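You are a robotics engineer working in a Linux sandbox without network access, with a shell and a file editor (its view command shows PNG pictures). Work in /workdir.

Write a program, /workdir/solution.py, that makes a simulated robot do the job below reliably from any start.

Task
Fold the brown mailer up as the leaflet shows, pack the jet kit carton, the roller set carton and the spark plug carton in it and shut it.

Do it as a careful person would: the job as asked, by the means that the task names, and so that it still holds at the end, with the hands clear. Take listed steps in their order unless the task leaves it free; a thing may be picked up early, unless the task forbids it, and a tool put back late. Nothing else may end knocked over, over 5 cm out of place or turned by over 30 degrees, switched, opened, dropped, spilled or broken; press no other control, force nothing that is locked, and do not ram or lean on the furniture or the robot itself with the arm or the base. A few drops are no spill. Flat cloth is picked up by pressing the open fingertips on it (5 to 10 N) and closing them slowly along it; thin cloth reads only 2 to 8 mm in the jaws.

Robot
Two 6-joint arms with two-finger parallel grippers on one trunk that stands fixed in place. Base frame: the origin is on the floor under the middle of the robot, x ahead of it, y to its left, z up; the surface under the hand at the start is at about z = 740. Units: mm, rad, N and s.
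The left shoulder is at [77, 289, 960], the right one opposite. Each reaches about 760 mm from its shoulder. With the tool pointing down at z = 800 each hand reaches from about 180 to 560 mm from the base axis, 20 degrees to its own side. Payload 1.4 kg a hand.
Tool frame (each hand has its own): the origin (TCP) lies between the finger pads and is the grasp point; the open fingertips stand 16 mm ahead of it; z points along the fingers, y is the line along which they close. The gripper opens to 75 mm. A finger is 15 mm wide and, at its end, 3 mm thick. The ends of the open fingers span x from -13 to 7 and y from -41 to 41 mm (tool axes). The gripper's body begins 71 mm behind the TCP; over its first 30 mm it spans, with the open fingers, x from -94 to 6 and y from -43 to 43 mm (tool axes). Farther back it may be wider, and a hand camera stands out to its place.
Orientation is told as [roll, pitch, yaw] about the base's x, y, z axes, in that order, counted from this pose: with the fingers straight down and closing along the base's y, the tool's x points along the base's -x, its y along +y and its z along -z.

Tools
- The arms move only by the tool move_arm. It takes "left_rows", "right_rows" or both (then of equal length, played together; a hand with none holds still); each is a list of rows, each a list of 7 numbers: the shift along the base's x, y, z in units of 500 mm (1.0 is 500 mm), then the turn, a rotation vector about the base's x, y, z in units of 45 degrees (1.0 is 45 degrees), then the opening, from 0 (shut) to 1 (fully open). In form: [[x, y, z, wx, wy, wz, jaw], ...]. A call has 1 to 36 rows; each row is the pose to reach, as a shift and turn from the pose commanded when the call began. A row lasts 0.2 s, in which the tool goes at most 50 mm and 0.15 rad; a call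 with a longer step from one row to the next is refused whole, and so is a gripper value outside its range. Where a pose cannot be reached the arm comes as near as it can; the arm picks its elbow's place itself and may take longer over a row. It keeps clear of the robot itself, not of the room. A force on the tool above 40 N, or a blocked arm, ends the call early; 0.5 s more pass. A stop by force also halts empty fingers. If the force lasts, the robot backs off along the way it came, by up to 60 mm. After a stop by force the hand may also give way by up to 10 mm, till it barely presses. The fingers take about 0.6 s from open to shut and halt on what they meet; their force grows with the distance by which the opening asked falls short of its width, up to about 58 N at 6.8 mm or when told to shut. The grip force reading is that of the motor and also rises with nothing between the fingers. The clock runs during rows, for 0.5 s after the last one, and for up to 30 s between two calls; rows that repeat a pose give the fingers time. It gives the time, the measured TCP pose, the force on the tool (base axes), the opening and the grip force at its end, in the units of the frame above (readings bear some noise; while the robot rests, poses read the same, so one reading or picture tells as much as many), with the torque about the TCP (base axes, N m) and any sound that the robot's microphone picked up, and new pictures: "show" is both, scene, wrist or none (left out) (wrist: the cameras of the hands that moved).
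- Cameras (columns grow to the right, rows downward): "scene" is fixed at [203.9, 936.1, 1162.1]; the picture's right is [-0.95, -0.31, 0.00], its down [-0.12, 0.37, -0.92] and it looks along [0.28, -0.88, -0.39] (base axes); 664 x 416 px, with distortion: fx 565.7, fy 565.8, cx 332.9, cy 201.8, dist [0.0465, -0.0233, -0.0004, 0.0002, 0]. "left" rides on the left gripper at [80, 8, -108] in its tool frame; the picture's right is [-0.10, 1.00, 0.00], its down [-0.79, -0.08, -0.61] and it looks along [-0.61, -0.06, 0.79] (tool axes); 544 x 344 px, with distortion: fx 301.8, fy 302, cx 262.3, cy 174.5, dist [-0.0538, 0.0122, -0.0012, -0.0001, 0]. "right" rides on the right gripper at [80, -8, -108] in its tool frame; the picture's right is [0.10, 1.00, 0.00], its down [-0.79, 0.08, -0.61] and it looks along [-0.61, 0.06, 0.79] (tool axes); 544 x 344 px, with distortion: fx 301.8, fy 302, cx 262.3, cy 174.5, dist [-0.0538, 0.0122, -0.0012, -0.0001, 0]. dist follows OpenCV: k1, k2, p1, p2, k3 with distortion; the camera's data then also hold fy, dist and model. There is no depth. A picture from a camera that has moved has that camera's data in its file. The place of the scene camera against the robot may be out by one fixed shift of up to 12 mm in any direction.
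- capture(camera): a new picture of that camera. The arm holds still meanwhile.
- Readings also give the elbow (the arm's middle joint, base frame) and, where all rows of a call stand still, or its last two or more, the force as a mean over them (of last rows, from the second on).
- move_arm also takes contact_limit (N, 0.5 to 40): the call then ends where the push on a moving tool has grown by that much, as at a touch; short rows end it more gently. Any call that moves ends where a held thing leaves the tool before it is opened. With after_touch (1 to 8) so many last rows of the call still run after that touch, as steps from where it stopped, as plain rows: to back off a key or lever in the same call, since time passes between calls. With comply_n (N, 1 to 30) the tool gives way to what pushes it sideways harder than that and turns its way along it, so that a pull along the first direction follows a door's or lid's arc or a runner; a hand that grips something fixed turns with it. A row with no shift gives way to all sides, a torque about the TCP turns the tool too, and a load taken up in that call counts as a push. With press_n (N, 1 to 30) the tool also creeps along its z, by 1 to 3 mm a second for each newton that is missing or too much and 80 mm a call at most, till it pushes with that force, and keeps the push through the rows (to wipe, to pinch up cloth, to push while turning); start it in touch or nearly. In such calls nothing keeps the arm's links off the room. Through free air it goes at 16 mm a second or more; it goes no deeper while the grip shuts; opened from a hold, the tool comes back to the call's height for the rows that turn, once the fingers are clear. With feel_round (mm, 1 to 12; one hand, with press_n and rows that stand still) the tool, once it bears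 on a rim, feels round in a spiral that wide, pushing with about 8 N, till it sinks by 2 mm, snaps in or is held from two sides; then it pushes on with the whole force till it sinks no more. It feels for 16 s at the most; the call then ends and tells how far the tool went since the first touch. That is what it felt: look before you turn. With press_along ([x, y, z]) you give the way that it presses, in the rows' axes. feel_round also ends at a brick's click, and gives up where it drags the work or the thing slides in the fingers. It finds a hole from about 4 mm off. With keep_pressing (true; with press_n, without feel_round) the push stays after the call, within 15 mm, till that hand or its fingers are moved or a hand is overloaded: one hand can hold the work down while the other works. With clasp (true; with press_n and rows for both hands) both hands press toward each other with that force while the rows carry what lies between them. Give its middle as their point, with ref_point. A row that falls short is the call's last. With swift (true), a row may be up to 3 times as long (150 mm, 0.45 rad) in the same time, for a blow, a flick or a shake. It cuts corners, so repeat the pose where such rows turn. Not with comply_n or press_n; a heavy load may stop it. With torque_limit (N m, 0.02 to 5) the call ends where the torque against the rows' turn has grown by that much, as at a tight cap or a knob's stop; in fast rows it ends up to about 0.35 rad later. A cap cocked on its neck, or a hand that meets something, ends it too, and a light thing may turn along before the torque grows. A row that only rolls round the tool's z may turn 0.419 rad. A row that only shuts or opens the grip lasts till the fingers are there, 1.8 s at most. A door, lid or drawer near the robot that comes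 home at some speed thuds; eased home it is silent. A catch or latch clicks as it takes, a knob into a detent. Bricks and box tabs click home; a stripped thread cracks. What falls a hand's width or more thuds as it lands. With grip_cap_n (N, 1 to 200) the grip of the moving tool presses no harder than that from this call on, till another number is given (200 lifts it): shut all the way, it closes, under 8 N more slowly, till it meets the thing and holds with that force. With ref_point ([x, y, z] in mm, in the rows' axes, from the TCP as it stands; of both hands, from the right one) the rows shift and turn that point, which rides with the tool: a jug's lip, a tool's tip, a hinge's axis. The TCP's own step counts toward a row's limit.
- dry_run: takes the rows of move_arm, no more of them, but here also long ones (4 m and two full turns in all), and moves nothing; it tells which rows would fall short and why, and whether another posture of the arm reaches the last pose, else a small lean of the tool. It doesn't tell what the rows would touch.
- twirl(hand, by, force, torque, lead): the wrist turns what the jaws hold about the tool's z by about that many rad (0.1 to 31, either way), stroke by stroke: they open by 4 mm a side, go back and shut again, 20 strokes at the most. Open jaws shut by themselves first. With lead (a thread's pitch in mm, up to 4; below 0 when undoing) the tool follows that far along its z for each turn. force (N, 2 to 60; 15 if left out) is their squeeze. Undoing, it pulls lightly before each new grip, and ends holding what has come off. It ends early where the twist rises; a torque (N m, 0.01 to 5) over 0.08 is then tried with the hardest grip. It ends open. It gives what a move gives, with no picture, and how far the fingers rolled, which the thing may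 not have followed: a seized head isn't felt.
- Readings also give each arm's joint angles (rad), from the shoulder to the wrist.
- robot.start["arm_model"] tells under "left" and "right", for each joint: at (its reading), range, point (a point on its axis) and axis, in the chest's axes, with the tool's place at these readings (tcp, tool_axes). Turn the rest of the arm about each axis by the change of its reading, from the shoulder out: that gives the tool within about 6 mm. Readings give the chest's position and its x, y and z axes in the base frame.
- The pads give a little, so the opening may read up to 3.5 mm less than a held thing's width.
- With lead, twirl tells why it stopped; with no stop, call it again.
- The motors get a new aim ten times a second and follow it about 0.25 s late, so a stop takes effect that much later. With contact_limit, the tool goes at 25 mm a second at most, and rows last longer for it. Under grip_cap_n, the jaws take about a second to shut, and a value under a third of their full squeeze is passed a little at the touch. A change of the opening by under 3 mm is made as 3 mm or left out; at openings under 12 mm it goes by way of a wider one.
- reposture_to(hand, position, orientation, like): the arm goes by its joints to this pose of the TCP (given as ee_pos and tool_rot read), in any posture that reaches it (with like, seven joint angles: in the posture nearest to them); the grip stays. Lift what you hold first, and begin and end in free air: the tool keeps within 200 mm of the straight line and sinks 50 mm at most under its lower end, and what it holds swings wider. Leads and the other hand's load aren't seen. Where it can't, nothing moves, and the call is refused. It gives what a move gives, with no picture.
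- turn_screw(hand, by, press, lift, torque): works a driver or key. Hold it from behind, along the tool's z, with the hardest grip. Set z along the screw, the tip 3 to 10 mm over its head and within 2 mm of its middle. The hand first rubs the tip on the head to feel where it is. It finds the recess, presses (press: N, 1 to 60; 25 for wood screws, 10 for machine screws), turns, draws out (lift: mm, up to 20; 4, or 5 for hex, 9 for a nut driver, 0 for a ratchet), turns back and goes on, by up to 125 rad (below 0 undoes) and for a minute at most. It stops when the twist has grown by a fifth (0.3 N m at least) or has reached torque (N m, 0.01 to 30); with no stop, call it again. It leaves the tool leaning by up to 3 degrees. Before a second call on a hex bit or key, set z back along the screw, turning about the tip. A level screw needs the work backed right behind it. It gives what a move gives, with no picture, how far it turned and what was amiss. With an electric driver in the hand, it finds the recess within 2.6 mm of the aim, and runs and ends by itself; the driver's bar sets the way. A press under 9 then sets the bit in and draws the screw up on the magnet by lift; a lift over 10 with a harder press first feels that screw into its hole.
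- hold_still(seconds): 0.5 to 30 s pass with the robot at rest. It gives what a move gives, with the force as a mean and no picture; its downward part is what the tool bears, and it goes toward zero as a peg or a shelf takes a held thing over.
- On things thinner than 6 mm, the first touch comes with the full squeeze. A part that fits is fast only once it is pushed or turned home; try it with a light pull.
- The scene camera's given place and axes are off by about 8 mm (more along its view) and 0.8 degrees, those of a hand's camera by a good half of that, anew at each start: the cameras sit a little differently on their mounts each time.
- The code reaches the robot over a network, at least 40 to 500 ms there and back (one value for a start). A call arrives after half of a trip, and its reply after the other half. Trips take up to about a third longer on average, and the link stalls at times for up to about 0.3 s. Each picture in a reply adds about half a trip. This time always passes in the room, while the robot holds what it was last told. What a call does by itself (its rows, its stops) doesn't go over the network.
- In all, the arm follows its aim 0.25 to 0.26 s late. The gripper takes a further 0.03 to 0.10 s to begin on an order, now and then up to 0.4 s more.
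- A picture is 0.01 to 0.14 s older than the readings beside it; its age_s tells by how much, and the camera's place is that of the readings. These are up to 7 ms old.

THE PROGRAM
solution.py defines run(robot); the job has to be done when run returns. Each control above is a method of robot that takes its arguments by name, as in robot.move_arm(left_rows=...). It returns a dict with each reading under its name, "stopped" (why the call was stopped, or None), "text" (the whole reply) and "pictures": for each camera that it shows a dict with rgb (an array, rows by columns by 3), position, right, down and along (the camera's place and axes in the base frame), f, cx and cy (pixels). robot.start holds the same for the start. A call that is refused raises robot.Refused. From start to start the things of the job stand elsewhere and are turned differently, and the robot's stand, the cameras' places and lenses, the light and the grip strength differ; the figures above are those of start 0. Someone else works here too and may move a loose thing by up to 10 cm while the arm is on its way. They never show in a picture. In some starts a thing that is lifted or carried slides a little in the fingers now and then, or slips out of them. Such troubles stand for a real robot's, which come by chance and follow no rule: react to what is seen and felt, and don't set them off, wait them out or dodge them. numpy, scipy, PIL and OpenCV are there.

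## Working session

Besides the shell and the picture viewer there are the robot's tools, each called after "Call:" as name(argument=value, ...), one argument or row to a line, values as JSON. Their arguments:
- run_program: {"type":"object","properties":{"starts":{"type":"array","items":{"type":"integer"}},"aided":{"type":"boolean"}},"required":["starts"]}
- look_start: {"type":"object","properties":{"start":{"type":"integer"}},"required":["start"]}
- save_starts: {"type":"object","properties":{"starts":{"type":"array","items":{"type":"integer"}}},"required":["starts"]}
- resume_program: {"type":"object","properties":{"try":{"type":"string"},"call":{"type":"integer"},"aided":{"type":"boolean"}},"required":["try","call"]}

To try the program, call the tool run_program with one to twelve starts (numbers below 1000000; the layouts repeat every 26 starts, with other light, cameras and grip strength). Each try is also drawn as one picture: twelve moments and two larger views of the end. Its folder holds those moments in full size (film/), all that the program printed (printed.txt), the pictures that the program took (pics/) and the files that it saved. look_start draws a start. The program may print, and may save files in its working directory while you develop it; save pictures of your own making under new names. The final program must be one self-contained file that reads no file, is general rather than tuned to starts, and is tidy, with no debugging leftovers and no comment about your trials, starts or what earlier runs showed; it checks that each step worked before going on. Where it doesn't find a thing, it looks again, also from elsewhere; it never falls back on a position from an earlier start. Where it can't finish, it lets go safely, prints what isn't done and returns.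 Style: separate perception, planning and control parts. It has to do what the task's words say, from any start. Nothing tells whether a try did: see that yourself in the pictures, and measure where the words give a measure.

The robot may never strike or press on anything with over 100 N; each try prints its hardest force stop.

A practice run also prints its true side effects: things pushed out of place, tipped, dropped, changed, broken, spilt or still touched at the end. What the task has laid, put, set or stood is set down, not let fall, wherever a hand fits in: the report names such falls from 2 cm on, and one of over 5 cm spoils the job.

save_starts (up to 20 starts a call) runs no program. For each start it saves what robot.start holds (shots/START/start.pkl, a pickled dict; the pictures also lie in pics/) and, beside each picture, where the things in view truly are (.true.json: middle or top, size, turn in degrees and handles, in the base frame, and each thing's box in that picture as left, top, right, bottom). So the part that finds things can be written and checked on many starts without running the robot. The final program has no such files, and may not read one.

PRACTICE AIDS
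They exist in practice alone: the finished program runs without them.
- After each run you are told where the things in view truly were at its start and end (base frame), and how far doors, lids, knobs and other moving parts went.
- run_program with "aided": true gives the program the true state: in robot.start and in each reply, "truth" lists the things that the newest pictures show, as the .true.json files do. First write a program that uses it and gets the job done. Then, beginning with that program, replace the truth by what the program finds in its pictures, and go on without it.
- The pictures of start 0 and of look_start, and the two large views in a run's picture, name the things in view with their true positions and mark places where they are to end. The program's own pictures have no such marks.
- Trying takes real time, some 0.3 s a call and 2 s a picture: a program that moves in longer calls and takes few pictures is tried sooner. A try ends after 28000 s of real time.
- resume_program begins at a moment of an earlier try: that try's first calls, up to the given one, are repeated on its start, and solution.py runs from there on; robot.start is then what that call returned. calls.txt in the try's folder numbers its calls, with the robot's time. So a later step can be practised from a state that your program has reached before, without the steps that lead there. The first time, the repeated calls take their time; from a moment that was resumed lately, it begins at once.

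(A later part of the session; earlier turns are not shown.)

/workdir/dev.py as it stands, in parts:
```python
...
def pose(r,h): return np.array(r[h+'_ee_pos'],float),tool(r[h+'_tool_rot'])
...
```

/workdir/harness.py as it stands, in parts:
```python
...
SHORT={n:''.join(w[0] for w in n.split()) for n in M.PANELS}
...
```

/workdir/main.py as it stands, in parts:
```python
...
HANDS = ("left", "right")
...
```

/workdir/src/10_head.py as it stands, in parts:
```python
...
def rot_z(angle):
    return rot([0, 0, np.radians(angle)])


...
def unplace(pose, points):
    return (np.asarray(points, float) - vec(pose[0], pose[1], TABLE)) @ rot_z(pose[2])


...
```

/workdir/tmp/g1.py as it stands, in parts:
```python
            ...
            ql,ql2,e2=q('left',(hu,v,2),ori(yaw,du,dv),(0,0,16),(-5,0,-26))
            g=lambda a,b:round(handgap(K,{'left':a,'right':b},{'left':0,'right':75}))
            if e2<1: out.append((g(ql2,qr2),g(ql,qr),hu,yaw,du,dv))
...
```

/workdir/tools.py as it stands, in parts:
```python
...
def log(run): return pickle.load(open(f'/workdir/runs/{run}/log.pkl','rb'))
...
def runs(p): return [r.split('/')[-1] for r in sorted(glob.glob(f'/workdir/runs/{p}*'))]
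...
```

Call:
run_program(
  starts=[52,53,59,64,67,73],
  aided=true,
)

```text
start 52: the program ran to its end; ended at 760 s after 370 calls; force stops 0; side effects: none; picture: runs/056_start52/film.png
truly, at the start (base frame, mm): brown mailer middle [437.0, -18.0, 741.0], turned -115.0 degrees; jet kit carton middle [391.0, 440.0, 748.0], turned 58.0 degrees; brown mailer inside top [441.0, -19.0, 743.0], turned -115.0 degrees; roller set carton middle [488.0, -307.0, 749.0], turned 85.0 degrees; spark plug carton middle [394.0, -336.0, 750.0], turned -95.0 degrees; brown mailer right front ear middle [296.0, -93.0, 741.0], turned to -0.0 degrees (shut 90.0, open 0.0); brown mailer right wall top middle [362.0, -181.0, 741.0], turned to 0.0 degrees (shut 90.0, open 0.0); brown mailer right inner wall middle [346.0, -217.0, 741.0], turned to 0.0 degrees (shut 90.0, open 0.0); brown mailer right outer wall middle [379.0, -145.0, 741.0], turned to 0.0 degrees (shut 90.0, open 0.0); brown mailer front wall middle [349.0, 23.0, 741.0], turned to 0.0 degrees (shut 90.0, open 0.0); brown mailer left front ear middle [403.0, 139.0, 741.0], turned to -0.0 degrees (shut 90.0, open 0.0); brown mailer right back ear middle [472.0, -174.0, 741.0], turned to 0.0 degrees (shut 90.0, open 0.0); brown mailer left outer wall middle [496.0, 109.0, 741.0], turned to 0.0 degrees (shut 90.0, open 0.0); brown mailer back wall middle [526.0, -59.0, 741.0], turned to -0.0 degrees (shut 90.0, open 0.0); brown mailer left wall top middle [513.0, 146.0, 741.0], turned to 0.0 degrees (shut 90.0, open 0.0); brown mailer right lid wing middle [564.0, -208.0, 741.0], turned to 0.0 degrees (shut 90.0, open 0.0)
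truly, at the end (base frame, mm): brown mailer middle [457.0, 92.0, 750.0], turned -60.0 degrees; jet kit carton middle [391.0, 440.0, 748.0], turned 58.0 degrees; brown mailer inside top [460.0, 94.0, 751.0], turned -60.0 degrees; roller set carton middle [481.0, -313.0, 749.0], turned 91.0 degrees; spark plug carton middle [394.0, -336.0, 750.0], turned -95.0 degrees; brown mailer right front ear middle [474.0, -45.0, 794.0], turned to 14.6 degrees (shut 90.0, open 0.0); brown mailer left front ear middle [377.0, 162.0, 794.0], turned to 88.5 degrees (shut 90.0, open 0.0); brown mailer front wall middle [404.0, 61.0, 795.0], turned to 82.4 degrees (shut 90.0, open 0.0); brown mailer right outer wall middle [527.0, -29.0, 751.0], turned to 0.9 degrees (shut 90.0, open 0.0); brown mailer right wall top middle [548.0, -64.0, 751.0], turned to 0.1 degrees (shut 90.0, open 0.0); brown mailer left outer wall middle [386.0, 212.0, 750.0], turned to -0.0 degrees (shut 90.0, open 0.0); brown mailer right back ear middle [585.0, 54.0, 773.0], turned to 95.5 degrees (shut 90.0, open 0.0); brown mailer right inner wall middle [568.0, -97.0, 752.0], turned to 0.0 degrees (shut 90.0, open 0.0); brown mailer left wall top middle [366.0, 247.0, 750.0], turned to 0.1 degrees (shut 90.0, open 0.0); brown mailer left back ear middle [487.0, 223.0, 773.0], turned to 94.7 degrees (shut 90.0, open 0.0); brown mailer left inner wall middle [346.0, 281.0, 750.0], turned to -0.0 degrees (shut 90.0, open 0.0)
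truly, parts that move: brown mailer right front ear turns from 90 (shut) to 0 (open) degrees: -0 at the start, -30.3 to 34.2 on the way, 14.6 at the end; brown mailer right wall top turns from 90 (shut) to 0 (open) degrees: 0 at the start, 0 to 0.1 on the way, 0.1 at the end; brown mailer right inner wall turns from 90 (shut) to 0 (open) degrees: 0 at the start, 0 to 0 on the way, 0 at the end; brown mailer right outer wall turns from 90 (shut) to 0 (open) degrees: 0 at the start, -0.1 to 2.7 on the way, 0.9 at the end; brown mailer front wall turns from 90 (shut) to 0 (open) degrees: 0 at the start, 0 to 147.8 on the way, 82.4 at the end; brown mailer left front ear turns from 90 (shut) to 0 (open) degrees: -0 at the start, -30.3 to 149.3 on the way, 88.5 at the end; brown mailer right back ear turns from 90 (shut) to 0 (open) degrees: 0 at the start, -0.4 to 161.4 on the way, 95.5 at the end; brown mailer left outer wall turns from 90 (shut) to 0 (open) degrees: 0 at the start, -0.2 to 2.7 on the way, -0 at the end
TROUBLE 6 fold in the right front ear the right front ear does not stay folded
t None calls 370 cpu 12 MB 164

start 53: the program ran to its end; ended at 764 s after 362 calls; force stops 0; side effects: spares box left back ear is still touched; picture: runs/056_start53/film.png
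truly, at the start (base frame, mm): brown mailer middle [381.0, 19.0, 741.0], turned -68.0 degrees; jet kit carton middle [373.0, 427.0, 748.0], turned 38.0 degrees; brown mailer inside top [385.0, 20.0, 743.0], turned -68.0 degrees; roller set carton middle [454.0, -273.0, 749.0], turned -180.0 degrees; spark plug carton middle [317.0, -219.0, 750.0], turned -152.0 degrees; brown mailer left outer wall middle [329.0, 148.0, 741.0], turned to 0.0 degrees (shut 90.0, open 0.0); brown mailer right front ear middle [340.0, -136.0, 741.0], turned to -0.0 degrees (shut 90.0, open 0.0); brown mailer left wall top middle [314.0, 185.0, 741.0], turned to 0.0 degrees (shut 90.0, open 0.0); brown mailer left back ear middle [423.0, 173.0, 741.0], turned to 0.0 degrees (shut 90.0, open 0.0); brown mailer left inner wall middle [299.0, 222.0, 741.0], turned to 0.0 degrees (shut 90.0, open 0.0); brown mailer front wall middle [291.0, -18.0, 741.0], turned to 0.0 degrees (shut 90.0, open 0.0); brown mailer right outer wall middle [434.0, -111.0, 741.0], turned to 0.0 degrees (shut 90.0, open 0.0); brown mailer left front ear middle [244.0, 101.0, 741.0], turned to -0.0 degrees (shut 90.0, open 0.0); brown mailer right wall top middle [449.0, -148.0, 741.0], turned to 0.0 degrees (shut 90.0, open 0.0); brown mailer back wall middle [472.0, 56.0, 741.0], turned to -0.0 degrees (shut 90.0, open 0.0); brown mailer left lid wing middle [517.0, 202.0, 741.0], turned to 0.0 degrees (shut 90.0, open 0.0)
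truly, at the end (base frame, mm): brown mailer middle [459.0, 249.0, 742.0], turned -88.0 degrees; jet kit carton middle [357.0, 504.0, 748.0], turned 36.0 degrees; brown mailer inside top [463.0, 249.0, 743.0], turned -88.0 degrees; spark plug carton middle [430.0, -368.0, 750.0], turned 169.0 degrees; brown mailer left back ear middle [488.0, 349.0, 776.0], turned to 90.7 degrees (shut 90.0, open 0.0); brown mailer left front ear middle [417.0, 348.0, 780.0], turned to 87.5 degrees (shut 90.0, open 0.0); brown mailer left outer wall middle [453.0, 389.0, 742.0], turned to 0.3 degrees (shut 90.0, open 0.0); brown mailer left lid wing middle [516.0, 370.0, 875.0], turned to -0.0 degrees (shut 90.0, open 0.0); brown mailer left wall top middle [452.0, 429.0, 742.0], turned to 0.3 degrees (shut 90.0, open 0.0); brown mailer back wall middle [520.0, 251.0, 778.0], turned to 90.4 degrees (shut 90.0, open 0.0); brown mailer front wall middle [393.0, 246.0, 778.0], turned to 83.4 degrees (shut 90.0, open 0.0); brown mailer left inner wall middle [451.0, 468.0, 742.0], turned to 0.2 degrees (shut 90.0, open 0.0); brown mailer lid middle [520.0, 251.0, 875.0], turned to -1.0 degrees (shut 90.0, open 0.0); brown mailer tuck flap middle [521.0, 251.0, 967.0], turned to 0.2 degrees (shut 90.0, open 0.0); brown mailer right lid wing middle [525.0, 132.0, 875.0], turned to -0.0 degrees (shut 90.0, open 0.0); brown mailer right front ear middle [424.0, 143.0, 780.0], turned to 81.6 degrees (shut 90.0, open 0.0)
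truly, parts that move: brown mailer left outer wall turns from 90 (shut) to 0 (open) degrees: 0 at the start, 0 to 7.4 on the way, 0.3 at the end; brown mailer right front ear turns from 90 (shut) to 0 (open) degrees: -0 at the start, -27.9 to 137.5 on the way, 81.6 at the end; brown mailer left wall top turns from 90 (shut) to 0 (open) degrees: 0 at the start, 0 to 0.4 on the way, 0.3 at the end; brown mailer left back ear turns from 90 (shut) to 0 (open) degrees: 0 at the start, 0 to 160.4 on the way, 90.7 at the end; brown mailer left inner wall turns from 90 (shut) to 0 (open) degrees: 0 at the start, 0 to 0.2 on the way, 0.2 at the end; brown mailer front wall turns from 90 (shut) to 0 (open) degrees: 0 at the start, 0 to 147.1 on the way, 83.4 at the end; brown mailer right outer wall turns from 90 (shut) to 0 (open) degrees: 0 at the start, -0.2 to 90.3 on the way, 50.5 at the end; brown mailer left front ear turns from 90 (shut) to 0 (open) degrees: -0 at the start, -27.9 to 148 on the way, 87.5 at the end
TROUBLE 8 roll the right side wall the right side wall does not lock
t None calls 362 cpu 13 MB 173

start 59: the program ran to its end; ended at 256 s after 139 calls; force stops 1, the hardest at 40 N; side effects: spares box back is still touched; picture: runs/056_start59/film.png
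truly, at the start (base frame, mm): brown mailer middle [397.0, 48.0, 741.0], turned -114.0 degrees; jet kit carton middle [420.0, 351.0, 748.0], turned 20.0 degrees; brown mailer inside top [401.0, 46.0, 743.0], turned -114.0 degrees; roller set carton middle [538.0, -277.0, 749.0], turned -152.0 degrees; spark plug carton middle [484.0, -396.0, 750.0], turned -176.0 degrees; brown mailer front wall middle [308.0, 88.0, 741.0], turned to 0.0 degrees (shut 90.0, open 0.0); brown mailer left front ear middle [361.0, 204.0, 741.0], turned to -0.0 degrees (shut 90.0, open 0.0); brown mailer right wall top middle [323.0, -117.0, 741.0], turned to 0.0 degrees (shut 90.0, open 0.0); brown mailer right inner wall middle [307.0, -152.0, 741.0], turned to 0.0 degrees (shut 90.0, open 0.0); brown mailer right outer wall middle [340.0, -80.0, 741.0], turned to 0.0 degrees (shut 90.0, open 0.0); brown mailer right front ear middle [257.0, -29.0, 741.0], turned to -0.0 degrees (shut 90.0, open 0.0); brown mailer left outer wall middle [455.0, 175.0, 741.0], turned to 0.0 degrees (shut 90.0, open 0.0); brown mailer right back ear middle [433.0, -109.0, 741.0], turned to 0.0 degrees (shut 90.0, open 0.0); brown mailer left wall top middle [471.0, 212.0, 741.0], turned to 0.0 degrees (shut 90.0, open 0.0); brown mailer back wall middle [487.0, 7.0, 741.0], turned to -0.0 degrees (shut 90.0, open 0.0); brown mailer left inner wall middle [487.0, 247.0, 741.0], turned to 0.0 degrees (shut 90.0, open 0.0)
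truly, at the end (base frame, mm): brown mailer middle [392.0, 4.0, 741.0], turned -94.0 degrees; jet kit carton middle [420.0, 351.0, 748.0], turned 20.0 degrees; brown mailer inside top [396.0, 4.0, 743.0], turned -94.0 degrees; roller set carton middle [538.0, -277.0, 749.0], turned -152.0 degrees; spark plug carton middle [484.0, -396.0, 750.0], turned -176.0 degrees; brown mailer back wall middle [490.0, -3.0, 741.0], turned to -0.0 degrees (shut 90.0, open 0.0); brown mailer front wall middle [295.0, 11.0, 742.0], turned to 0.0 degrees (shut 90.0, open 0.0); brown mailer right front ear middle [286.0, -116.0, 742.0], turned to 0.0 degrees (shut 90.0, open 0.0); brown mailer lid middle [586.0, -10.0, 742.0], turned to 0.0 degrees (shut 90.0, open 0.0); brown mailer left back ear middle [498.0, 124.0, 742.0], turned to 0.0 degrees (shut 90.0, open 0.0); brown mailer right back ear middle [479.0, -130.0, 742.0], turned to 0.0 degrees (shut 90.0, open 0.0); brown mailer right outer wall middle [382.0, -136.0, 742.0], turned to 0.0 degrees (shut 90.0, open 0.0); brown mailer left lid wing middle [595.0, 109.0, 742.0], turned to 0.0 degrees (shut 90.0, open 0.0); brown mailer right wall top middle [379.0, -175.0, 742.0], turned to 0.1 degrees (shut 90.0, open 0.0); brown mailer right lid wing middle [577.0, -129.0, 742.0], turned to 0.0 degrees (shut 90.0, open 0.0); brown mailer left outer wall middle [402.0, 144.0, 742.0], turned to 0.0 degrees (shut 90.0, open 0.0)
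truly, parts that move: brown mailer front wall turns from 90 (shut) to 0 (open) degrees: 0 at the start, 0 to 0 on the way, 0 at the end; brown mailer left front ear turns from 90 (shut) to 0 (open) degrees: -0 at the start, -0 to -0 on the way, 0 at the end; brown mailer right wall top turns from 90 (shut) to 0 (open) degrees: 0 at the start, 0 to 0.1 on the way, 0.1 at the end; brown mailer right inner wall turns from 90 (shut) to 0 (open) degrees: 0 at the start, 0 to 0 on the way, -0 at the end; brown mailer right outer wall turns from 90 (shut) to 0 (open) degrees: 0 at the start, 0 to 0 on the way, 0 at the end; brown mailer right front ear turns from 90 (shut) to 0 (open) degrees: -0 at the start, -0 to -0 on the way, 0 at the end; brown mailer left outer wall turns from 90 (shut) to 0 (open) degrees: 0 at the start, 0 to 0 on the way, 0 at the end; brown mailer right back ear turns from 90 (shut) to 0 (open) degrees: 0 at the start, 0 to 0 on the way, 0 at the end
TROUBLE 2 fold up the front wall stopped in row 6 (left hand): the force on the tool passed its limit at 40 N (the readings are from after the stop); the commanded pose is now the measured one
t 255.8 calls 139 cpu 10 MB 152

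start 64: the program ran to its end; ended at 126 s after 64 calls; force stops 0; side effects: none; picture: runs/056_start64/film.png
truly, at the start (base frame, mm): brown mailer middle [419.0, 26.0, 741.0], turned -118.0 degrees; jet kit carton middle [389.0, 355.0, 748.0], turned 180.0 degrees; brown mailer inside top [423.0, 24.0, 743.0], turned -118.0 degrees; roller set carton middle [485.0, -378.0, 749.0], turned 172.0 degrees; spark plug carton middle [313.0, -344.0, 750.0], turned -139.0 degrees; brown mailer right inner wall middle [315.0, -167.0, 741.0], turned to 0.0 degrees (shut 90.0, open 0.0); brown mailer right wall top middle [334.0, -133.0, 741.0], turned to 0.0 degrees (shut 90.0, open 0.0); brown mailer right outer wall middle [353.0, -98.0, 741.0], turned to 0.0 degrees (shut 90.0, open 0.0); brown mailer right back ear middle [444.0, -133.0, 741.0], turned to 0.0 degrees (shut 90.0, open 0.0); brown mailer front wall middle [333.0, 72.0, 741.0], turned to 0.0 degrees (shut 90.0, open 0.0); brown mailer left front ear middle [395.0, 184.0, 741.0], turned to -0.0 degrees (shut 90.0, open 0.0); brown mailer right front ear middle [274.0, -41.0, 741.0], turned to -0.0 degrees (shut 90.0, open 0.0); brown mailer right lid wing middle [534.0, -172.0, 741.0], turned to 0.0 degrees (shut 90.0, open 0.0); brown mailer left outer wall middle [486.0, 149.0, 741.0], turned to 0.0 degrees (shut 90.0, open 0.0); brown mailer back wall middle [506.0, -21.0, 741.0], turned to -0.0 degrees (shut 90.0, open 0.0); brown mailer left wall top middle [505.0, 184.0, 741.0], turned to 0.0 degrees (shut 90.0, open 0.0)
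truly, at the end (base frame, mm): brown mailer middle [419.0, 26.0, 741.0], turned -118.0 degrees; jet kit carton middle [389.0, 355.0, 748.0], turned 180.0 degrees; brown mailer inside top [423.0, 24.0, 743.0], turned -118.0 degrees; roller set carton middle [485.0, -378.0, 749.0], turned 172.0 degrees; spark plug carton middle [313.0, -344.0, 750.0], turned -139.0 degrees; brown mailer left inner wall middle [523.0, 218.0, 741.0], turned to 0.0 degrees (shut 90.0, open 0.0); brown mailer left wall top middle [505.0, 184.0, 741.0], turned to 0.0 degrees (shut 90.0, open 0.0); brown mailer left outer wall middle [486.0, 149.0, 741.0], turned to 0.0 degrees (shut 90.0, open 0.0); brown mailer left front ear middle [395.0, 184.0, 741.0], turned to -0.0 degrees (shut 90.0, open 0.0); brown mailer left back ear middle [565.0, 92.0, 741.0], turned to 0.0 degrees (shut 90.0, open 0.0); brown mailer left lid wing middle [647.0, 38.0, 741.0], turned to 0.0 degrees (shut 90.0, open 0.0); brown mailer front wall middle [333.0, 72.0, 741.0], turned to 0.0 degrees (shut 90.0, open 0.0); brown mailer back wall middle [506.0, -21.0, 741.0], turned to -0.0 degrees (shut 90.0, open 0.0); brown mailer right inner wall middle [315.0, -167.0, 741.0], turned to 0.0 degrees (shut 90.0, open 0.0); brown mailer lid middle [590.0, -67.0, 741.0], turned to -0.0 degrees (shut 90.0, open 0.0); mailer leaflet middle [836.0, 6.0, 873.0], turned -92.0 degrees
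truly, parts that move: brown mailer right inner wall turns from 90 (shut) to 0 (open) degrees: 0 at the start, 0 to 0 on the way, 0 at the end; brown mailer right wall top turns from 90 (shut) to 0 (open) degrees: 0 at the start, 0 to 0 on the way, 0 at the end; brown mailer right outer wall turns from 90 (shut) to 0 (open) degrees: 0 at the start, 0 to 0 on the way, 0 at the end; brown mailer right back ear turns from 90 (shut) to 0 (open) degrees: 0 at the start, 0 to 0 on the way, 0 at the end; brown mailer front wall turns from 90 (shut) to 0 (open) degrees: 0 at the start, 0 to 0 on the way, 0 at the end; brown mailer left front ear turns from 90 (shut) to 0 (open) degrees: -0 at the start, -0 to -0 on the way, -0 at the end; brown mailer right front ear turns from 90 (shut) to 0 (open) degrees: -0 at the start, -0 to -0 on the way, -0 at the end; brown mailer right lid wing turns from 90 (shut) to 0 (open) degrees: 0 at the start, 0 to 0 on the way, 0 at the end
TROUBLE 0 find the mailer and the cartons stopped in row 5 (right hand): the arm was blocked (forearm on something outside); the commanded pose is now the measured one
t 126.1 calls 64 cpu 4 MB 137

start 67: the program ran to its end; ended at 776 s after 357 calls; force stops 0; side effects: spares box left front ear is still touched; spares box left back ear is still touched; picture: runs/056_start67/film.png
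truly, at the start (base frame, mm): brown mailer middle [430.0, -14.0, 741.0], turned -89.0 degrees; jet kit carton middle [418.0, 330.0, 748.0], turned -118.0 degrees; brown mailer inside top [434.0, -14.0, 743.0], turned -89.0 degrees; roller set carton middle [512.0, -343.0, 749.0], turned 130.0 degrees; spark plug carton middle [349.0, -416.0, 750.0], turned -13.0 degrees; brown mailer left inner wall middle [426.0, 205.0, 741.0], turned to 0.0 degrees (shut 90.0, open 0.0); brown mailer left wall top middle [427.0, 165.0, 741.0], turned to 0.0 degrees (shut 90.0, open 0.0); brown mailer right inner wall middle [434.0, -233.0, 741.0], turned to 0.0 degrees (shut 90.0, open 0.0); brown mailer left outer wall middle [428.0, 126.0, 741.0], turned to 0.0 degrees (shut 90.0, open 0.0); brown mailer left front ear middle [331.0, 112.0, 741.0], turned to -0.0 degrees (shut 90.0, open 0.0); brown mailer right wall top middle [433.0, -194.0, 741.0], turned to 0.0 degrees (shut 90.0, open 0.0); brown mailer right front ear middle [336.0, -144.0, 741.0], turned to -0.0 degrees (shut 90.0, open 0.0); brown mailer left back ear middle [524.0, 115.0, 741.0], turned to 0.0 degrees (shut 90.0, open 0.0)
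truly, at the end (base frame, mm): brown mailer middle [403.0, 20.0, 741.0], turned -112.0 degrees; jet kit carton middle [418.0, 330.0, 748.0], turned -118.0 degrees; roller set carton middle [512.0, -343.0, 749.0], turned 130.0 degrees; spark plug carton middle [349.0, -416.0, 750.0], turned -13.0 degrees; brown mailer left back ear middle [474.0, 100.0, 778.0], turned to 89.3 degrees (shut 90.0, open 0.0); brown mailer left front ear middle [407.0, 127.0, 779.0], turned to 90.5 degrees (shut 90.0, open 0.0); brown mailer right inner wall middle [325.0, -173.0, 790.0], turned to 1.3 degrees (shut 90.0, open 0.0); brown mailer left outer wall middle [456.0, 150.0, 742.0], turned to 0.6 degrees (shut 90.0, open 0.0); brown mailer left lid wing middle [510.0, 106.0, 874.0], turned to -0.0 degrees (shut 90.0, open 0.0); brown mailer left wall top middle [472.0, 187.0, 742.0], turned to 0.0 degrees (shut 90.0, open 0.0); brown mailer right wall top middle [338.0, -140.0, 773.0], turned to 1.2 degrees (shut 90.0, open 0.0); brown mailer back wall middle [462.0, -3.0, 778.0], turned to 87.8 degrees (shut 90.0, open 0.0); brown mailer left inner wall middle [486.0, 223.0, 743.0], turned to -0.1 degrees (shut 90.0, open 0.0); brown mailer front wall middle [343.0, 45.0, 778.0], turned to 84.5 degrees (shut 90.0, open 0.0); brown mailer right outer wall middle [352.0, -106.0, 756.0], turned to 23.9 degrees (shut 90.0, open 0.0); brown mailer lid middle [465.0, -5.0, 874.0], turned to -0.2 degrees (shut 90.0, open 0.0)
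truly, parts that move: brown mailer left inner wall turns from 90 (shut) to 0 (open) degrees: 0 at the start, -0.1 to 0 on the way, -0.1 at the end; brown mailer left wall top turns from 90 (shut) to 0 (open) degrees: 0 at the start, 0 to 0.1 on the way, 0 at the end; brown mailer right inner wall turns from 90 (shut) to 0 (open) degrees: 0 at the start, 0 to 7 on the way, 1.3 at the end; brown mailer left outer wall turns from 90 (shut) to 0 (open) degrees: 0 at the start, 0 to 6.5 on the way, 0.6 at the end; brown mailer left front ear turns from 90 (shut) to 0 (open) degrees: -0 at the start, -30.4 to 153 on the way, 90.5 at the end; brown mailer right wall top turns from 90 (shut) to 0 (open) degrees: 0 at the start, 0 to 7.8 on the way, 1.2 at the end; brown mailer right front ear turns from 90 (shut) to 0 (open) degrees: -0 at the start, -30.4 to 152.6 on the way, 90.7 at the end; brown mailer left back ear turns from 90 (shut) to 0 (open) degrees: 0 at the start, -0.5 to 161.8 on the way, 89.3 at the end
TROUBLE 8 roll the right side wall a pose is out of reach
t 776.2 calls 357 cpu 12 MB 171

start 73: the program ran to its end; ended at 716 s after 362 calls; force stops 1, the hardest at 51 N; side effects: spares box left back ear is still touched; picture: runs/056_start73/film.png
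truly, at the start (base frame, mm): brown mailer middle [416.0, 46.0, 741.0], turned -74.0 degrees; jet kit carton middle [377.0, 391.0, 748.0], turned 42.0 degrees; brown mailer inside top [420.0, 47.0, 743.0], turned -74.0 degrees; roller set carton middle [571.0, -247.0, 749.0], turned -146.0 degrees; spark plug carton middle [367.0, -341.0, 750.0], turned -85.0 degrees; brown mailer left front ear middle [288.0, 141.0, 741.0], turned to -0.0 degrees (shut 90.0, open 0.0); brown mailer front wall middle [322.0, 18.0, 741.0], turned to 0.0 degrees (shut 90.0, open 0.0); brown mailer left outer wall middle [377.0, 180.0, 741.0], turned to 0.0 degrees (shut 90.0, open 0.0); brown mailer left wall top middle [366.0, 219.0, 741.0], turned to 0.0 degrees (shut 90.0, open 0.0); brown mailer left inner wall middle [355.0, 256.0, 741.0], turned to 0.0 degrees (shut 90.0, open 0.0); brown mailer left back ear middle [473.0, 196.0, 741.0], turned to 0.0 degrees (shut 90.0, open 0.0); brown mailer back wall middle [510.0, 74.0, 741.0], turned to -0.0 degrees (shut 90.0, open 0.0); brown mailer right front ear middle [359.0, -104.0, 741.0], turned to -0.0 degrees (shut 90.0, open 0.0); brown mailer right outer wall middle [456.0, -88.0, 741.0], turned to 0.0 degrees (shut 90.0, open 0.0); brown mailer right wall top middle [467.0, -127.0, 741.0], turned to 0.0 degrees (shut 90.0, open 0.0); brown mailer right inner wall middle [478.0, -164.0, 741.0], turned to 0.0 degrees (shut 90.0, open 0.0)
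truly, at the end (base frame, mm): brown mailer middle [480.0, 193.0, 757.0], turned -114.0 degrees; jet kit carton middle [377.0, 391.0, 748.0], turned 42.0 degrees; brown mailer inside top [483.0, 192.0, 760.0], turned -114.0 degrees; roller set carton middle [572.0, -248.0, 749.0], turned -148.0 degrees; spark plug carton middle [367.0, -341.0, 750.0], turned -85.0 degrees; brown mailer left back ear middle [551.0, 273.0, 805.0], turned to 86.3 degrees (shut 90.0, open 0.0); brown mailer left front ear middle [483.0, 304.0, 783.0], turned to 85.6 degrees (shut 90.0, open 0.0); brown mailer left outer wall middle [538.0, 321.0, 756.0], turned to 1.5 degrees (shut 90.0, open 0.0); brown mailer left wall top middle [554.0, 357.0, 757.0], turned to 0.0 degrees (shut 90.0, open 0.0); brown mailer left lid wing middle [583.0, 280.0, 903.0], turned to -0.0 degrees (shut 90.0, open 0.0); brown mailer back wall middle [534.0, 169.0, 808.0], turned to 77.9 degrees (shut 90.0, open 0.0); brown mailer left inner wall middle [570.0, 393.0, 757.0], turned to -0.0 degrees (shut 90.0, open 0.0); brown mailer front wall middle [417.0, 222.0, 778.0], turned to 86.9 degrees (shut 90.0, open 0.0); brown mailer lid middle [533.0, 171.0, 905.0], turned to -0.1 degrees (shut 90.0, open 0.0); brown mailer right lid wing middle [484.0, 63.0, 906.0], turned to -0.0 degrees (shut 90.0, open 0.0); brown mailer right back ear middle [469.0, 92.0, 808.0], turned to 94.9 degrees (shut 90.0, open 0.0)
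truly, parts that move: brown mailer left front ear turns from 90 (shut) to 0 (open) degrees: -0 at the start, -35.7 to 145.4 on the way, 85.6 at the end; brown mailer front wall turns from 90 (shut) to 0 (open) degrees: 0 at the start, 0 to 149 on the way, 86.9 at the end; brown mailer left outer wall turns from 90 (shut) to 0 (open) degrees: 0 at the start, 0 to 2.5 on the way, 1.5 at the end; brown mailer left wall top turns from 90 (shut) to 0 (open) degrees: 0 at the start, 0 to 0.1 on the way, 0 at the end; brown mailer left inner wall turns from 90 (shut) to 0 (open) degrees: 0 at the start, 0 to 0 on the way, -0 at the end; brown mailer left back ear turns from 90 (shut) to 0 (open) degrees: 0 at the start, -0.5 to 158.5 on the way, 86.3 at the end; brown mailer back wall turns from 90 (shut) to 0 (open) degrees: -0 at the start, -0 to 81.5 on the way, 77.9 at the end; brown mailer right front ear turns from 90 (shut) to 0 (open) degrees: -0 at the start, -35.7 to 129.8 on the way, 72.1 at the end
TROUBLE 7 fold up the back wall stopped in row 3 (left hand): the force on the tool passed its limit at 51 N (the readings are from after the stop); the commanded pose is now the measured one
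t 715.6 calls 362 cpu 12 MB 167
```

```bash
cd /workdir; cat > det.py <<'EOF'
"""python3 det.py RUNPREFIX [fromstep] : compact detail log"""
import sys,glob,re
first=int(sys.argv[2]) if len(sys.argv)>2 else 0; last=int(sys.argv[3]) if len(sys.argv)>3 else 99
for f in sorted(glob.glob(f'runs/{sys.argv[1]}*/detail.txt')):
    print('==',f.split('/')[1],end=''); prev={}; step=0
    for l in open(f):
        l=l.rstrip()
        if l.startswith('Traceback'): break
        if l.startswith('#'):
            step=int(l.split()[1]); o=f"\n#{step}@{l.split('call ')[1].split()[0]}"
        elif l.startswith(' look'):
            head,rest=l.split(')'); A=dict(re.findall(r'([a-z]+)(-?\d+)',rest))
            o=head[6:].replace(' (','(').replace(' t0','')+')'+' '.join(k+A.get(k,'0') for k in {**prev,**A} if abs(int(A.get(k,0))-int(prev.get(k,0)))>1); prev=A
        elif l.startswith(' >'): o='['+re.sub(r'\(the readings.*|; the commanded.*|stopped in |the force on the tool passed its | hand','',l[3:])[:75]+']'
        else: o=re.sub(r'\s+',' ',l).replace("'left': ",'').replace("'right': ",'')
        if first<=step<=last: print(o,end=' ')
    print()
EOF
python3 det.py 056
```

```text
== 056_start52
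#0@0 cal [456.1 -7.4 -23.2] [437.3 -17.9 -24.7] miss 0.62 [16] {2, 2} 
#1@47 55(405 27 -8.0) 63(395 31 -4.9) 71(391 33 -3.5) 79(389 33 -3.1) 87(388 33 -2.7) 95(388 34 -2.5) cal [388. 34. -2.5] [369.7 24.9 -3.9] miss 0.66 [16, 18] {2, 2} 
#2@133 163(388 33 -2.3 t16)fw40 bw16 177(388 33 -2.3 t17)fw87 lfe-14 rfe-14 
#3@177 194(388 33 -2.3 t14)bw13 lbe95 
#4@194 211(389 33 -2.0 t13)rbe96 
#5@211 227(387 34 -1.6 t14)fw79 lfe75 245(414 -24 22.4 t15)fw84 266(458 -74 41.6 t15)fw88 285(457 -72 40.9 t15)fw79 lfe89 
#6@285 305(469 26 36.1 t15) 325(473 109 31.7 t8)fw83 346(473 106 31.7 t8)rfe14 370(473 103 31.7 t8) 
== 056_start53
#0@0 cal [379.1 14.5 21.5] [381. 18.6 22. ] miss 0.60 [16] {2, 2} 
#1@47 grip spark plug right 15 23.8 66(376 40 12.8) 74(376 44 10.7) 82(376 45 10.3) 90(375 45 9.9) 98(375 45 9.8) 106(375 46 9.7) cal [375.1 45.6 9.8] [376.7 49.6 10.2] miss 0.62 [16, 19] {2, 2} 
#2@146 176(376 45 10.2 t16)fw40 bw16 190(376 45 10.2 t16)fw87 lfe-13 rfe-13 
#3@190 207(376 45 10.0 t13)bw13 lbe95 
#4@207 224(376 45 10.1 t14)rbe96 
#5@224 240(374 47 10.5 t14)fw80 lfe76 259(371 54 11.1 t14)fw83 lfe88 
#6@259 277(420 138 4.4 t15) 295(464 241 0.0 t6) 311(463 242 0.7 t7)rfe81 
#7@311 318(462 242 0.8) 329(458 243 2.2)bw34 lbe89 339(458 243 2.2)bw90 
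#8@339 351(459 243 2.2)row48 pinch 9.0 362(459 244 1.7)rbe90 row50 rwt41 riw59 
== 056_start59
#0@0 cal [397.8 52. -23.1] [397.1 47.6 -24.2] miss 0.56 [16] {2, 2} 
#1@47 55(394 13 -6.8) 63(395 10 -5.0) 71(395 10 -4.4) 79(395 9 -4.0) 87(394 9 -3.6) 95(394 9 -3.1) cal [394.2 8.5 -3.2] [392.5 4.2 -4.1] miss 0.56 [16, 18] {2, 2} 
#2@133 [136 start_front_wall:1282 left out of reach, : row 12 (row 12: the arm woul] [139 lever:1272 right out of reach, : row 5 (row 5: the arm would meet the o] [139 lever:1272 stops so far: 1, the hardest at 40 N] [139 lever:1272 row 6 (left): limit at 40 N ] 
== 056_start64
#0@0 cal [421.1 28.6 -27.6] [419.3 25.6 -28.3] miss 0.63 [18] {2, 2} [64 view_of:1172 the right forearm leant on something, up to 22 N] [64 view_of:1172 stops so far: 1] [64 view_of:1172 row 5 (right): the arm was blocked (forearm on something ou] 
== 056_start67
#0@0 cal [430.6 -8.2 2.3] [430. -14.3 0.9] miss 0.78 [15] {2, 2} 
#1@47 55(395 -21 0.5) 63(392 -23 0.3) 71(391 -23 0.2) 79(390 -23 0.2) 87(389 -24 0.2) 95(388 -24 0.2) cal [387.7 -23.1 0.2] [386.8 -28.9 -1.1] miss 0.68 [15, 18] {2, 2} 
#2@133 163(388 -23 0.5 t15)fw40 bw14 177(388 -24 0.5 t15)fw88 lfe-14 rfe-14 
#3@177 194(389 -24 0.2 t13)bw12 lbe96 
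#4@194 211(390 -24 0.7 t12)rbe96 
#5@211 227(387 -23 0.5 t13)fw80 lfe74 246(387 -17 0.3 t13)fw85 lfe91 
#6@246 262(384 -20 0.3 t13)fw80 rfe76 283(410 28 -22.9 t14)fw85 303(407 25 -22.9 t14)rfe91 
#7@303 310(406 25 -22.8) 321(402 27 -21.2 t-0)bw31 lbe89 331(402 27 -21.3)bw88 
#8@331 343(403 27 -20.9)row51 rwt7 [345 roll_side_wall:1491 right out of reach, : row 4 (row 4: the arm would m] [346 roll_side_wall:1491 right out of reach, : row 1 (row 1: the arm would m] [347 roll_side_wall:1491 right out of reach, : row 1 (row 1: the arm would m] [348 roll_side_wall:1491 right out of reach, : row 1 (row 1: the arm would m] [349 roll_side_wall:1491 right out of reach, : row 1 (row 1: the arm would m] [350 roll_side_wall:1491 right out of reach, : row 1 (row 1: the arm would m] [351 roll_side_wall:1491 right out of reach, : row 1 (row 1: the arm would m] [352 roll_side_wall:1491 right out of reach, : row 1 (row 1: the arm would m] [353 roll_side_wall:1491 right out of reach, : row 1 (row 1: the arm would m] [354 roll_side_wall:1491 right out of reach, : row 1 (row 1: the arm would m] [355 roll_side_wall:1491 right out of reach, : row 1 (row 1: the arm would m] [356 roll_side_wall:1491 right out of reach, : row 1 (row 1: the arm would m] [357 roll_side_wall:1491 right out of reach, : row 1 (row 1: the arm would m] 
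== 056_start73
#0@0 cal [420.3 47.7 16.5] [416.3 46. 16.3] miss 0.50 [15] {2, 2} 
#1@57 65(401 40 9.4) 73(394 38 6.7) 81(392 37 5.9) cal [391.9 36.6 5.8] [387.7 35.4 5.8] miss 0.59 [15, 19] {2, 2} 
#2@121 151(393 36 6.2 t15)fw38 bw15 165(393 36 6.3 t16)fw88 lfe-16 rfe-16 
#3@165 182(394 36 5.9 t13)bw12 lbe94 
#4@182 199(394 36 6.3 t13)rbe95 
#5@199 215(391 38 6.4 t13)fw79 lfe76 233(421 -9 27.3 t15)fw85 252(418 -7 27.2 t14)fw82 lfe86 
#6@252 272(440 87 14.5 t15)fw85 288(439 83 14.6 t14)fw82 rfe76 308(452 140 -9.6 t15)fw85 rfe72 328(480 188 -32.3 t15)fw87 
#7@328 335(480 189 -32.2 t-0) 346(475 192 -30.3)bw28 lbe89 356(471 195 -28.9)bw80 361(470 196 -29.2 t-3)bw82 [362 trim_back_wall:1401 stops so far: 1, the hardest at 51 N] [362 trim_back_wall:1401 row 3 (left): limit at 51 N ] 
```

```bash
cd /workdir && cat > mv.py <<'EOF'
"""python3 mv.py RUN first last [panels] : moves in the mailer's frame: tip (lag) opening force"""
from tools import *
import harness as H
run=runs(sys.argv[1])[0]; L=log(run); a,b=map(int,sys.argv[2:4]); N=sys.argv[4].split(',') if len(sys.argv)>4 else []
hands=[h for h in HANDS if len(sys.argv)<6 or h[0] in sys.argv[5]]; f=lambda x:','.join('%d'%round(y) for y in x)
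for m in L['moves']:
    if a<=m['call']<=b:
        K=[k for k in L['looks'] if k['calls'][-1]<m['call']]; pose=K[-1]['got'].pose if K else L['looks'][0]['prior'].pose; R=rot_z(pose[2]); t=m['things'].get('brown mailer')
        print(m['call'],m['at'].split(':')[-1],f([*t['centre'][:2],t['yaw']+90,t['tilt']]) if t else '',*['%s%.0f'%(H.SHORT[n],x) for n,x in m['A'].items() if H.SHORT[n] in N],
          *[f"|{f(unplace(pose,m['true'][h][0]))} ({f((m['true'][h][0]-m['goal'][h][0])@R)}) o{m['r'][h+'_opening']:.0f} F{f(np.array(m['r'][h+'_ft_force'])@R)}" for h in hands],m['r'].get('heard') or '')
EOF
python3 mv.py 056_start53 66 80; python3 mv.py 056_start52 212 245 fw,lfe
```

```text
67 1246 378,44,13,0 |1,151,63 (1,1,2) o0 F-1,0,0 |2,-150,64 (2,0,3) o0 F1,0,1 
68 1247 378,44,13,0 |0,151,2 (0,1,1) o0 F0,-1,6 |1,-151,3 (1,-1,2) o0 F0,0,9 
69 1252 377,46,12,0 |4,154,2 (-19,-5,1) o0 F-4,-1,7 |-6,-147,4 (22,-10,3) o0 F2,-2,5 
70 1253 377,48,11,0 |21,159,80 (-2,-1,-1) o0 F3,-2,-2 |-27,-138,78 (0,-2,-3) o0 F3,0,-1 
71 1111 377,48,11,0 |-47,124,227 (0,0,-2) o75 F0,-1,-2 |-80,-86,226 (0,-1,-3) o75 F-3,-3,-3 
75 1246 377,48,11,0 |1,150,63 (1,0,2) o0 F0,-1,2 |1,-150,62 (1,0,1) o0 F-1,0,0 
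76 1247 377,48,11,0 |0,151,2 (0,1,1) o0 F-1,0,8 |1,-149,3 (1,1,2) o0 F-1,-1,4 
77 1252 377,48,11,0 |2,152,2 (-15,-4,1) o0 F-3,-1,8 |-2,-148,4 (21,-7,3) o0 F4,0,4 
78 1253 377,49,11,0 |14,155,79 (-3,-1,-2) o0 F0,0,-3 |-22,-143,79 (0,-2,-2) o0 F-1,0,-2 
79 1111 377,49,11,0 |-52,118,227 (0,0,-2) o75 F-3,2,-3 |-76,-93,227 (1,-1,-2) o75 F-2,-1,-2 
212 1366 372,24,-3,13 fw87 lfe-14 |-99,142,115 (0,-1,0) o0 F-1,2,0 |-66,-93,126 (1,-1,-1) o38 F1,1,1 
213 1367 372,25,-3,13 fw87 lfe-14 |-99,142,36 (0,-1,1) o0 F0,-1,1 |-63,-61,53 (1,1,2) o38 F-2,-1,2 
214 1368 356,13,-4,2 fw86 lfe-14 |-99,142,36 (0,-1,1) o0 F0,1,1 |-78,-73,36 (-10,-11,-15) o2 F2,1,3 
215 1369 358,12,-4,2 fw85 lfe29 |-50,140,36 (1,-2,1) o0 F-3,0,1 |-77,-73,36 (-10,-11,-15) o2 F1,0,1 
216 1369 358,12,-4,2 fw85 lfe49 |-33,128,36 (-2,-1,1) o0 F2,1,-1 |-77,-74,36 (-9,-12,-15) o2 F0,0,2 
217 1369 358,12,-4,2 fw85 lfe73 |-20,107,36 (2,0,1) o0 F-3,0,0 |-77,-74,36 (-9,-12,-15) o2 F0,0,2 
218 1369 358,12,-4,2 fw85 lfe101 |-24,81,36 (0,-2,1) o0 F-2,1,0 |-77,-74,36 (-9,-12,-15) o2 F1,1,2 
219 1369 357,12,-4,2 fw86 lfe128 |-38,64,36 (0,-1,1) o0 F-3,1,0 |-77,-74,36 (-10,-12,-15) o2 F0,0,2 
221 1372 357,12,-4,2 fw86 lfe75 |-29,124,34 (0,-1,-1) o0 F-1,-1,-2 |-78,-74,36 (-10,-12,-15) o2 F1,0,1 
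222 1373 369,25,-3,10 fw79 lfe75 |-30,123,113 (-1,-2,-2) o0 F-1,0,-4 |-62,-63,52 (0,-1,0) o2 F-3,-2,0 
223 1374 370,25,-3,14 fw79 lfe75 |-30,123,113 (-1,-3,-2) o0 F0,0,0 |-66,-92,123 (0,0,-3) o38 F1,2,-2 
224 1111 370,25,-3,14 fw79 lfe75 |-62,99,228 (1,-1,-3) o75 F-1,1,-2 |-58,-103,226 (-1,2,0) o75 F-3,-3,-3 
228 1366 370,25,-3,14 fw79 lfe75 |-99,142,116 (0,-1,1) o0 F-2,2,-2 |-84,-92,125 (0,0,0) o38 F4,3,0 
229 1367 389,32,0,5 fw82 lfe75 |-98,142,37 (1,-1,2) o0 F0,-1,2 |-72,-62,52 (-1,0,1) o38 F-2,-1,1 
230 1368 391,32,0,15 fw82 lfe75 |-98,142,37 (1,-1,2) o0 F1,0,1 |-87,-83,33 (-19,-21,-18) o0 F0,1,0 
231 1369 391,32,0,15 fw82 lfe75 |-36,137,42 (13,-3,7) o0 F0,0,1 |-88,-83,33 (-20,-21,-18) o0 F-1,0,0 
232 1369 391,32,0,15 fw82 lfe75 |-56,141,34 (-7,0,-1) o0 F-1,1,1 |-88,-83,33 (-20,-21,-18) o0 F-1,-1,1 
233 1369 391,32,0,15 fw82 lfe75 |-48,141,36 (1,1,1) o0 F0,-1,0 |-88,-83,33 (-20,-21,-18) o0 F0,-1,1 
234 1369 391,32,0,15 fw82 lfe75 |-33,124,34 (-4,-1,-1) o0 F-5,0,1 |-88,-83,33 (-20,-21,-18) o0 F0,1,0 
235 1369 392,15,4,15 fw82 lfe86 |-25,99,36 (-4,-1,1) o0 F-5,2,1 |-88,-83,33 (-20,-21,-18) o0 F0,-1,1 
236 1369 387,-20,14,14 fw82 lfe86 |-33,75,34 (-5,-1,-1) o0 F-4,2,0 |-88,-83,33 (-20,-21,-18) o0 F-1,1,1 
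237 1369 375,-33,21,7 fw82 lfe74 |-51,62,34 (-3,3,-1) o0 F2,0,0 |-88,-83,33 (-20,-21,-18) o0 F1,1,1 
239 1372 376,-32,21,15 fw82 lfe74 |-31,123,34 (-2,-2,-1) o0 F-1,1,0 |-88,-83,33 (-20,-21,-18) o0 F0,0,0 
240 1373 378,-31,20,15 fw82 lfe74 |-30,124,115 (-1,-1,0) o0 F-1,0,-2 |-62,-61,53 (0,1,1) o0 F-4,-1,1 
241 1374 396,-33,21,15 fw84 lfe74 |-31,125,114 (-2,-1,-1) o0 F0,0,-1 |-67,-92,123 (-2,0,-4) o38 F1,2,-1 
242 1111 396,-33,21,15 fw84 lfe74 |-62,100,229 (0,0,-2) o75 F-3,1,-3 |-57,-104,227 (0,1,1) o75 F1,0,0 
```

```bash
cd /workdir && grep -A3 '^#.2' runs/056_start59/detail.txt | cut -c1-250; python3 mv.py 056_start59 133 140; grep ' > 345' runs/056_start67/detail.txt; python3 mv.py 056_start67 332 357 row,bw; python3 mv.py 056_start53 340 362 row,rwt,riw,fw,bw,rfe,rbe
```

```text
# 2 fold up the front wall call 133 t None
 > 136 start_front_wall:1282 left hand out of reach, : row 12 (row 12: the arm would meet the other arm; short by 16.0 mm and 0.052 rad)
 > 139 lever:1272 right hand out of reach, : row 5 (row 5: the arm would meet the other arm; short by 16.0 mm and 0.052 rad)
 > 139 lever:1272 stops so far: 1, the hardest at 40 N
134 1281 392,4,-4,0 |92,11,92 (0,2,0) o0 F-9,3,0 |-145,-58,92 (0,1,2) o75 F-1,-1,0 
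135 1282 392,4,-4,0 |92,-10,28 (0,0,1) o0 F-6,2,1 |-145,-58,92 (0,2,2) o75 F0,0,1 
136 1282 392,4,-4,0 |92,-9,1 (-1,1,-1) o0 F-2,1,16 |-145,-58,92 (0,2,2) o75 F0,0,0 
137 1270 392,4,-4,0 |92,-9,1 (-1,1,-1) o0 F0,1,16 |-142,-58,11 (-1,2,2) o75 F-1,-1,2 
138 1271 392,4,-4,0 |92,-9,1 (-1,1,-1) o0 F-3,1,17 |-141,-60,0 (-2,0,1) o75 F-1,0,8 
139 1272 392,4,-4,0 |89,-13,8 (0,0,0) o0 F-8,3,2 |-144,-62,1 (0,0,0) o75 F0,1,0 
 > 345 roll_side_wall:1491 right hand out of reach, : row 4 (row 4: the arm would meet the robot's body; short by 21.0 mm and 0.0 rad)
332 1459 402,21,-23,0 bw88 |28,98,44 (-5,-2,-4) o2 F-3,1,14 |-8,-267,93 (0,1,-1) o75 F1,1,0 
333 1460 402,21,-23,0 row-0 bw88 |28,98,44 (-5,-2,-4) o2 F-4,0,12 |-9,-263,11 (-1,5,7) o75 F2,-3,8 
334 1461 403,21,-22,7 row-0 bw87 |30,106,46 (-3,-1,-1) o2 F-2,0,6 |-9,-263,11 (-1,5,7) o75 F2,-2,9 
335 1462 403,21,-22,7 row-0 bw87 |31,106,47 (-3,-1,-1) o2 F0,-1,7 |-9,-236,4 (-1,0,0) o75 F0,-1,1 
336 1463 403,21,-22,0 row7 bw88 |28,99,43 (-5,-1,-4) o2 F-4,0,12 |-9,-236,5 (-1,0,1) o75 F0,0,1 
337 1464 403,20,-22,0 row50 bw88 |28,98,43 (-5,-2,-4) o2 F-1,0,12 |-6,-176,109 (-2,1,0) o75 F-1,-2,-1 
339 1467 403,20,-22,0 bw88 |28,98,43 (-5,-2,-4) o2 F-2,0,12 |-6,-272,137 (-2,0,-2) o75 F-2,0,-4 
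340 1111 403,20,-22,0 bw88 |28,98,43 (-5,-2,-4) o2 F-1,-1,12 |-64,-148,279 (-1,1,0) o75 F2,1,1 
344 1490 403,20,-22,0 bw88 |27,99,43 (-5,-2,-4) o2 F-2,0,12 |-8,-249,135 (0,1,1) o0 F4,0,-1 
357 1491 403,20,-22,0 row24 bw88 |27,99,43 (0,0,0) o2 F-2,0,13 |-10,-246,71 (0,0,0) o0 F0,-1,5 
340 1459 458,247,3,0 fw85 rwt0 bw90 riw-0 |28,101,45 (-5,0,-2) o2 F-3,0,15 |-8,-268,91 (0,0,-3) o74 F-1,0,1 
341 1460 458,247,3,0 fw85 row-0 rwt0 bw90 riw-0 |28,101,45 (-5,0,-2) o2 F-2,0,14 |-8,-266,8 (0,2,4) o74 F-1,-1,1 
342 1461 458,248,3,7 fw85 row-0 rwt0 bw90 riw-0 |30,108,47 (-3,2,0) o2 F-2,-1,8 |-7,-267,8 (1,1,4) o74 F1,0,1 
343 1462 458,248,3,7 rfe81 fw85 row-0 rwt0 bw90 riw-0 |30,108,47 (-3,2,0) o2 F-3,-1,8 |-8,-236,7 (0,0,3) o74 F-2,-1,2 
344 1463 459,247,3,0 rfe81 fw85 row6 rwt3 bw90 riw2 rbe96 |29,102,45 (-4,2,-3) o2 F-1,-1,12 |-8,-236,7 (0,0,3) o75 F-1,0,0 
345 1464 459,247,3,0 rfe82 row48 rwt8 bw90 riw7 rbe96 |29,101,45 (-4,1,-2) o2 F-2,-1,12 |-6,-176,109 (-1,1,0) o75 F-2,-3,0 
347 1467 459,248,3,0 fw84 rwt1 bw90 riw1 |29,101,45 (-4,1,-2) o2 F-2,0,11 |-5,-272,135 (0,1,-4) o74 F-2,0,-1 
348 1111 459,248,3,0 rfe81 fw84 bw90 rbe96 |29,101,45 (-4,1,-2) o2 F0,0,12 |-84,-165,256 (1,0,2) o74 F5,4,3 
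352 1490 459,248,3,0 fw84 rwt1 bw90 riw1 |28,100,45 (-4,1,-2) o2 F-1,0,11 |-9,-249,131 (-1,0,-4) o0 F3,1,1 
353 1491 459,248,3,0 fw84 row22 rwt1 bw90 riw1 |28,100,45 (-4,1,-2) o2 F-2,0,12 |-7,-248,27 (1,1,3) o0 F-1,0,1 
354 1492 458,249,2,0 rfe90 fw83 row90 rwt70 riw63 rbe96 |27,100,45 (-4,1,-3) o2 F-2,0,12 |-4,-80,53 (4,6,13) o39 F-4,-4,2 
355 1494 458,249,2,0 rfe90 fw83 row90 rwt75 bw90 riw81 rbe95 |27,101,45 (-4,1,-3) o2 F-2,-1,11 |-1,-83,25 (7,4,15) o34 F1,2,1 
356 1495 458,249,2,0 rfe90 fw83 row90 rwt77 bw90 riw89 rbe93 |27,101,45 (-4,1,-3) o2 F-2,0,12 |-2,-89,19 (6,9,9) o28 F3,6,0 
357 1498 458,249,2,0 rfe90 fw83 row90 rwt69 bw90 riw111 rbe90 |27,101,45 (-4,1,-3) o2 F-3,0,13 |-2,-95,17 (6,2,7) o9 F4,6,0 
358 1503 459,249,2,0 rfe82 row50 rwt41 bw90 riw59 rbe90 |27,101,45 (-4,1,-3) o2 F-2,0,12 |-30,-102,121 (0,-2,-3) o30 F4,6,0 
359 1111 459,249,2,0 fw83 bw90 rbe90 |27,101,45 (-4,1,-3) o2 F-2,0,11 |-84,-130,268 (0,3,-2) o74 F6,4,3 
```

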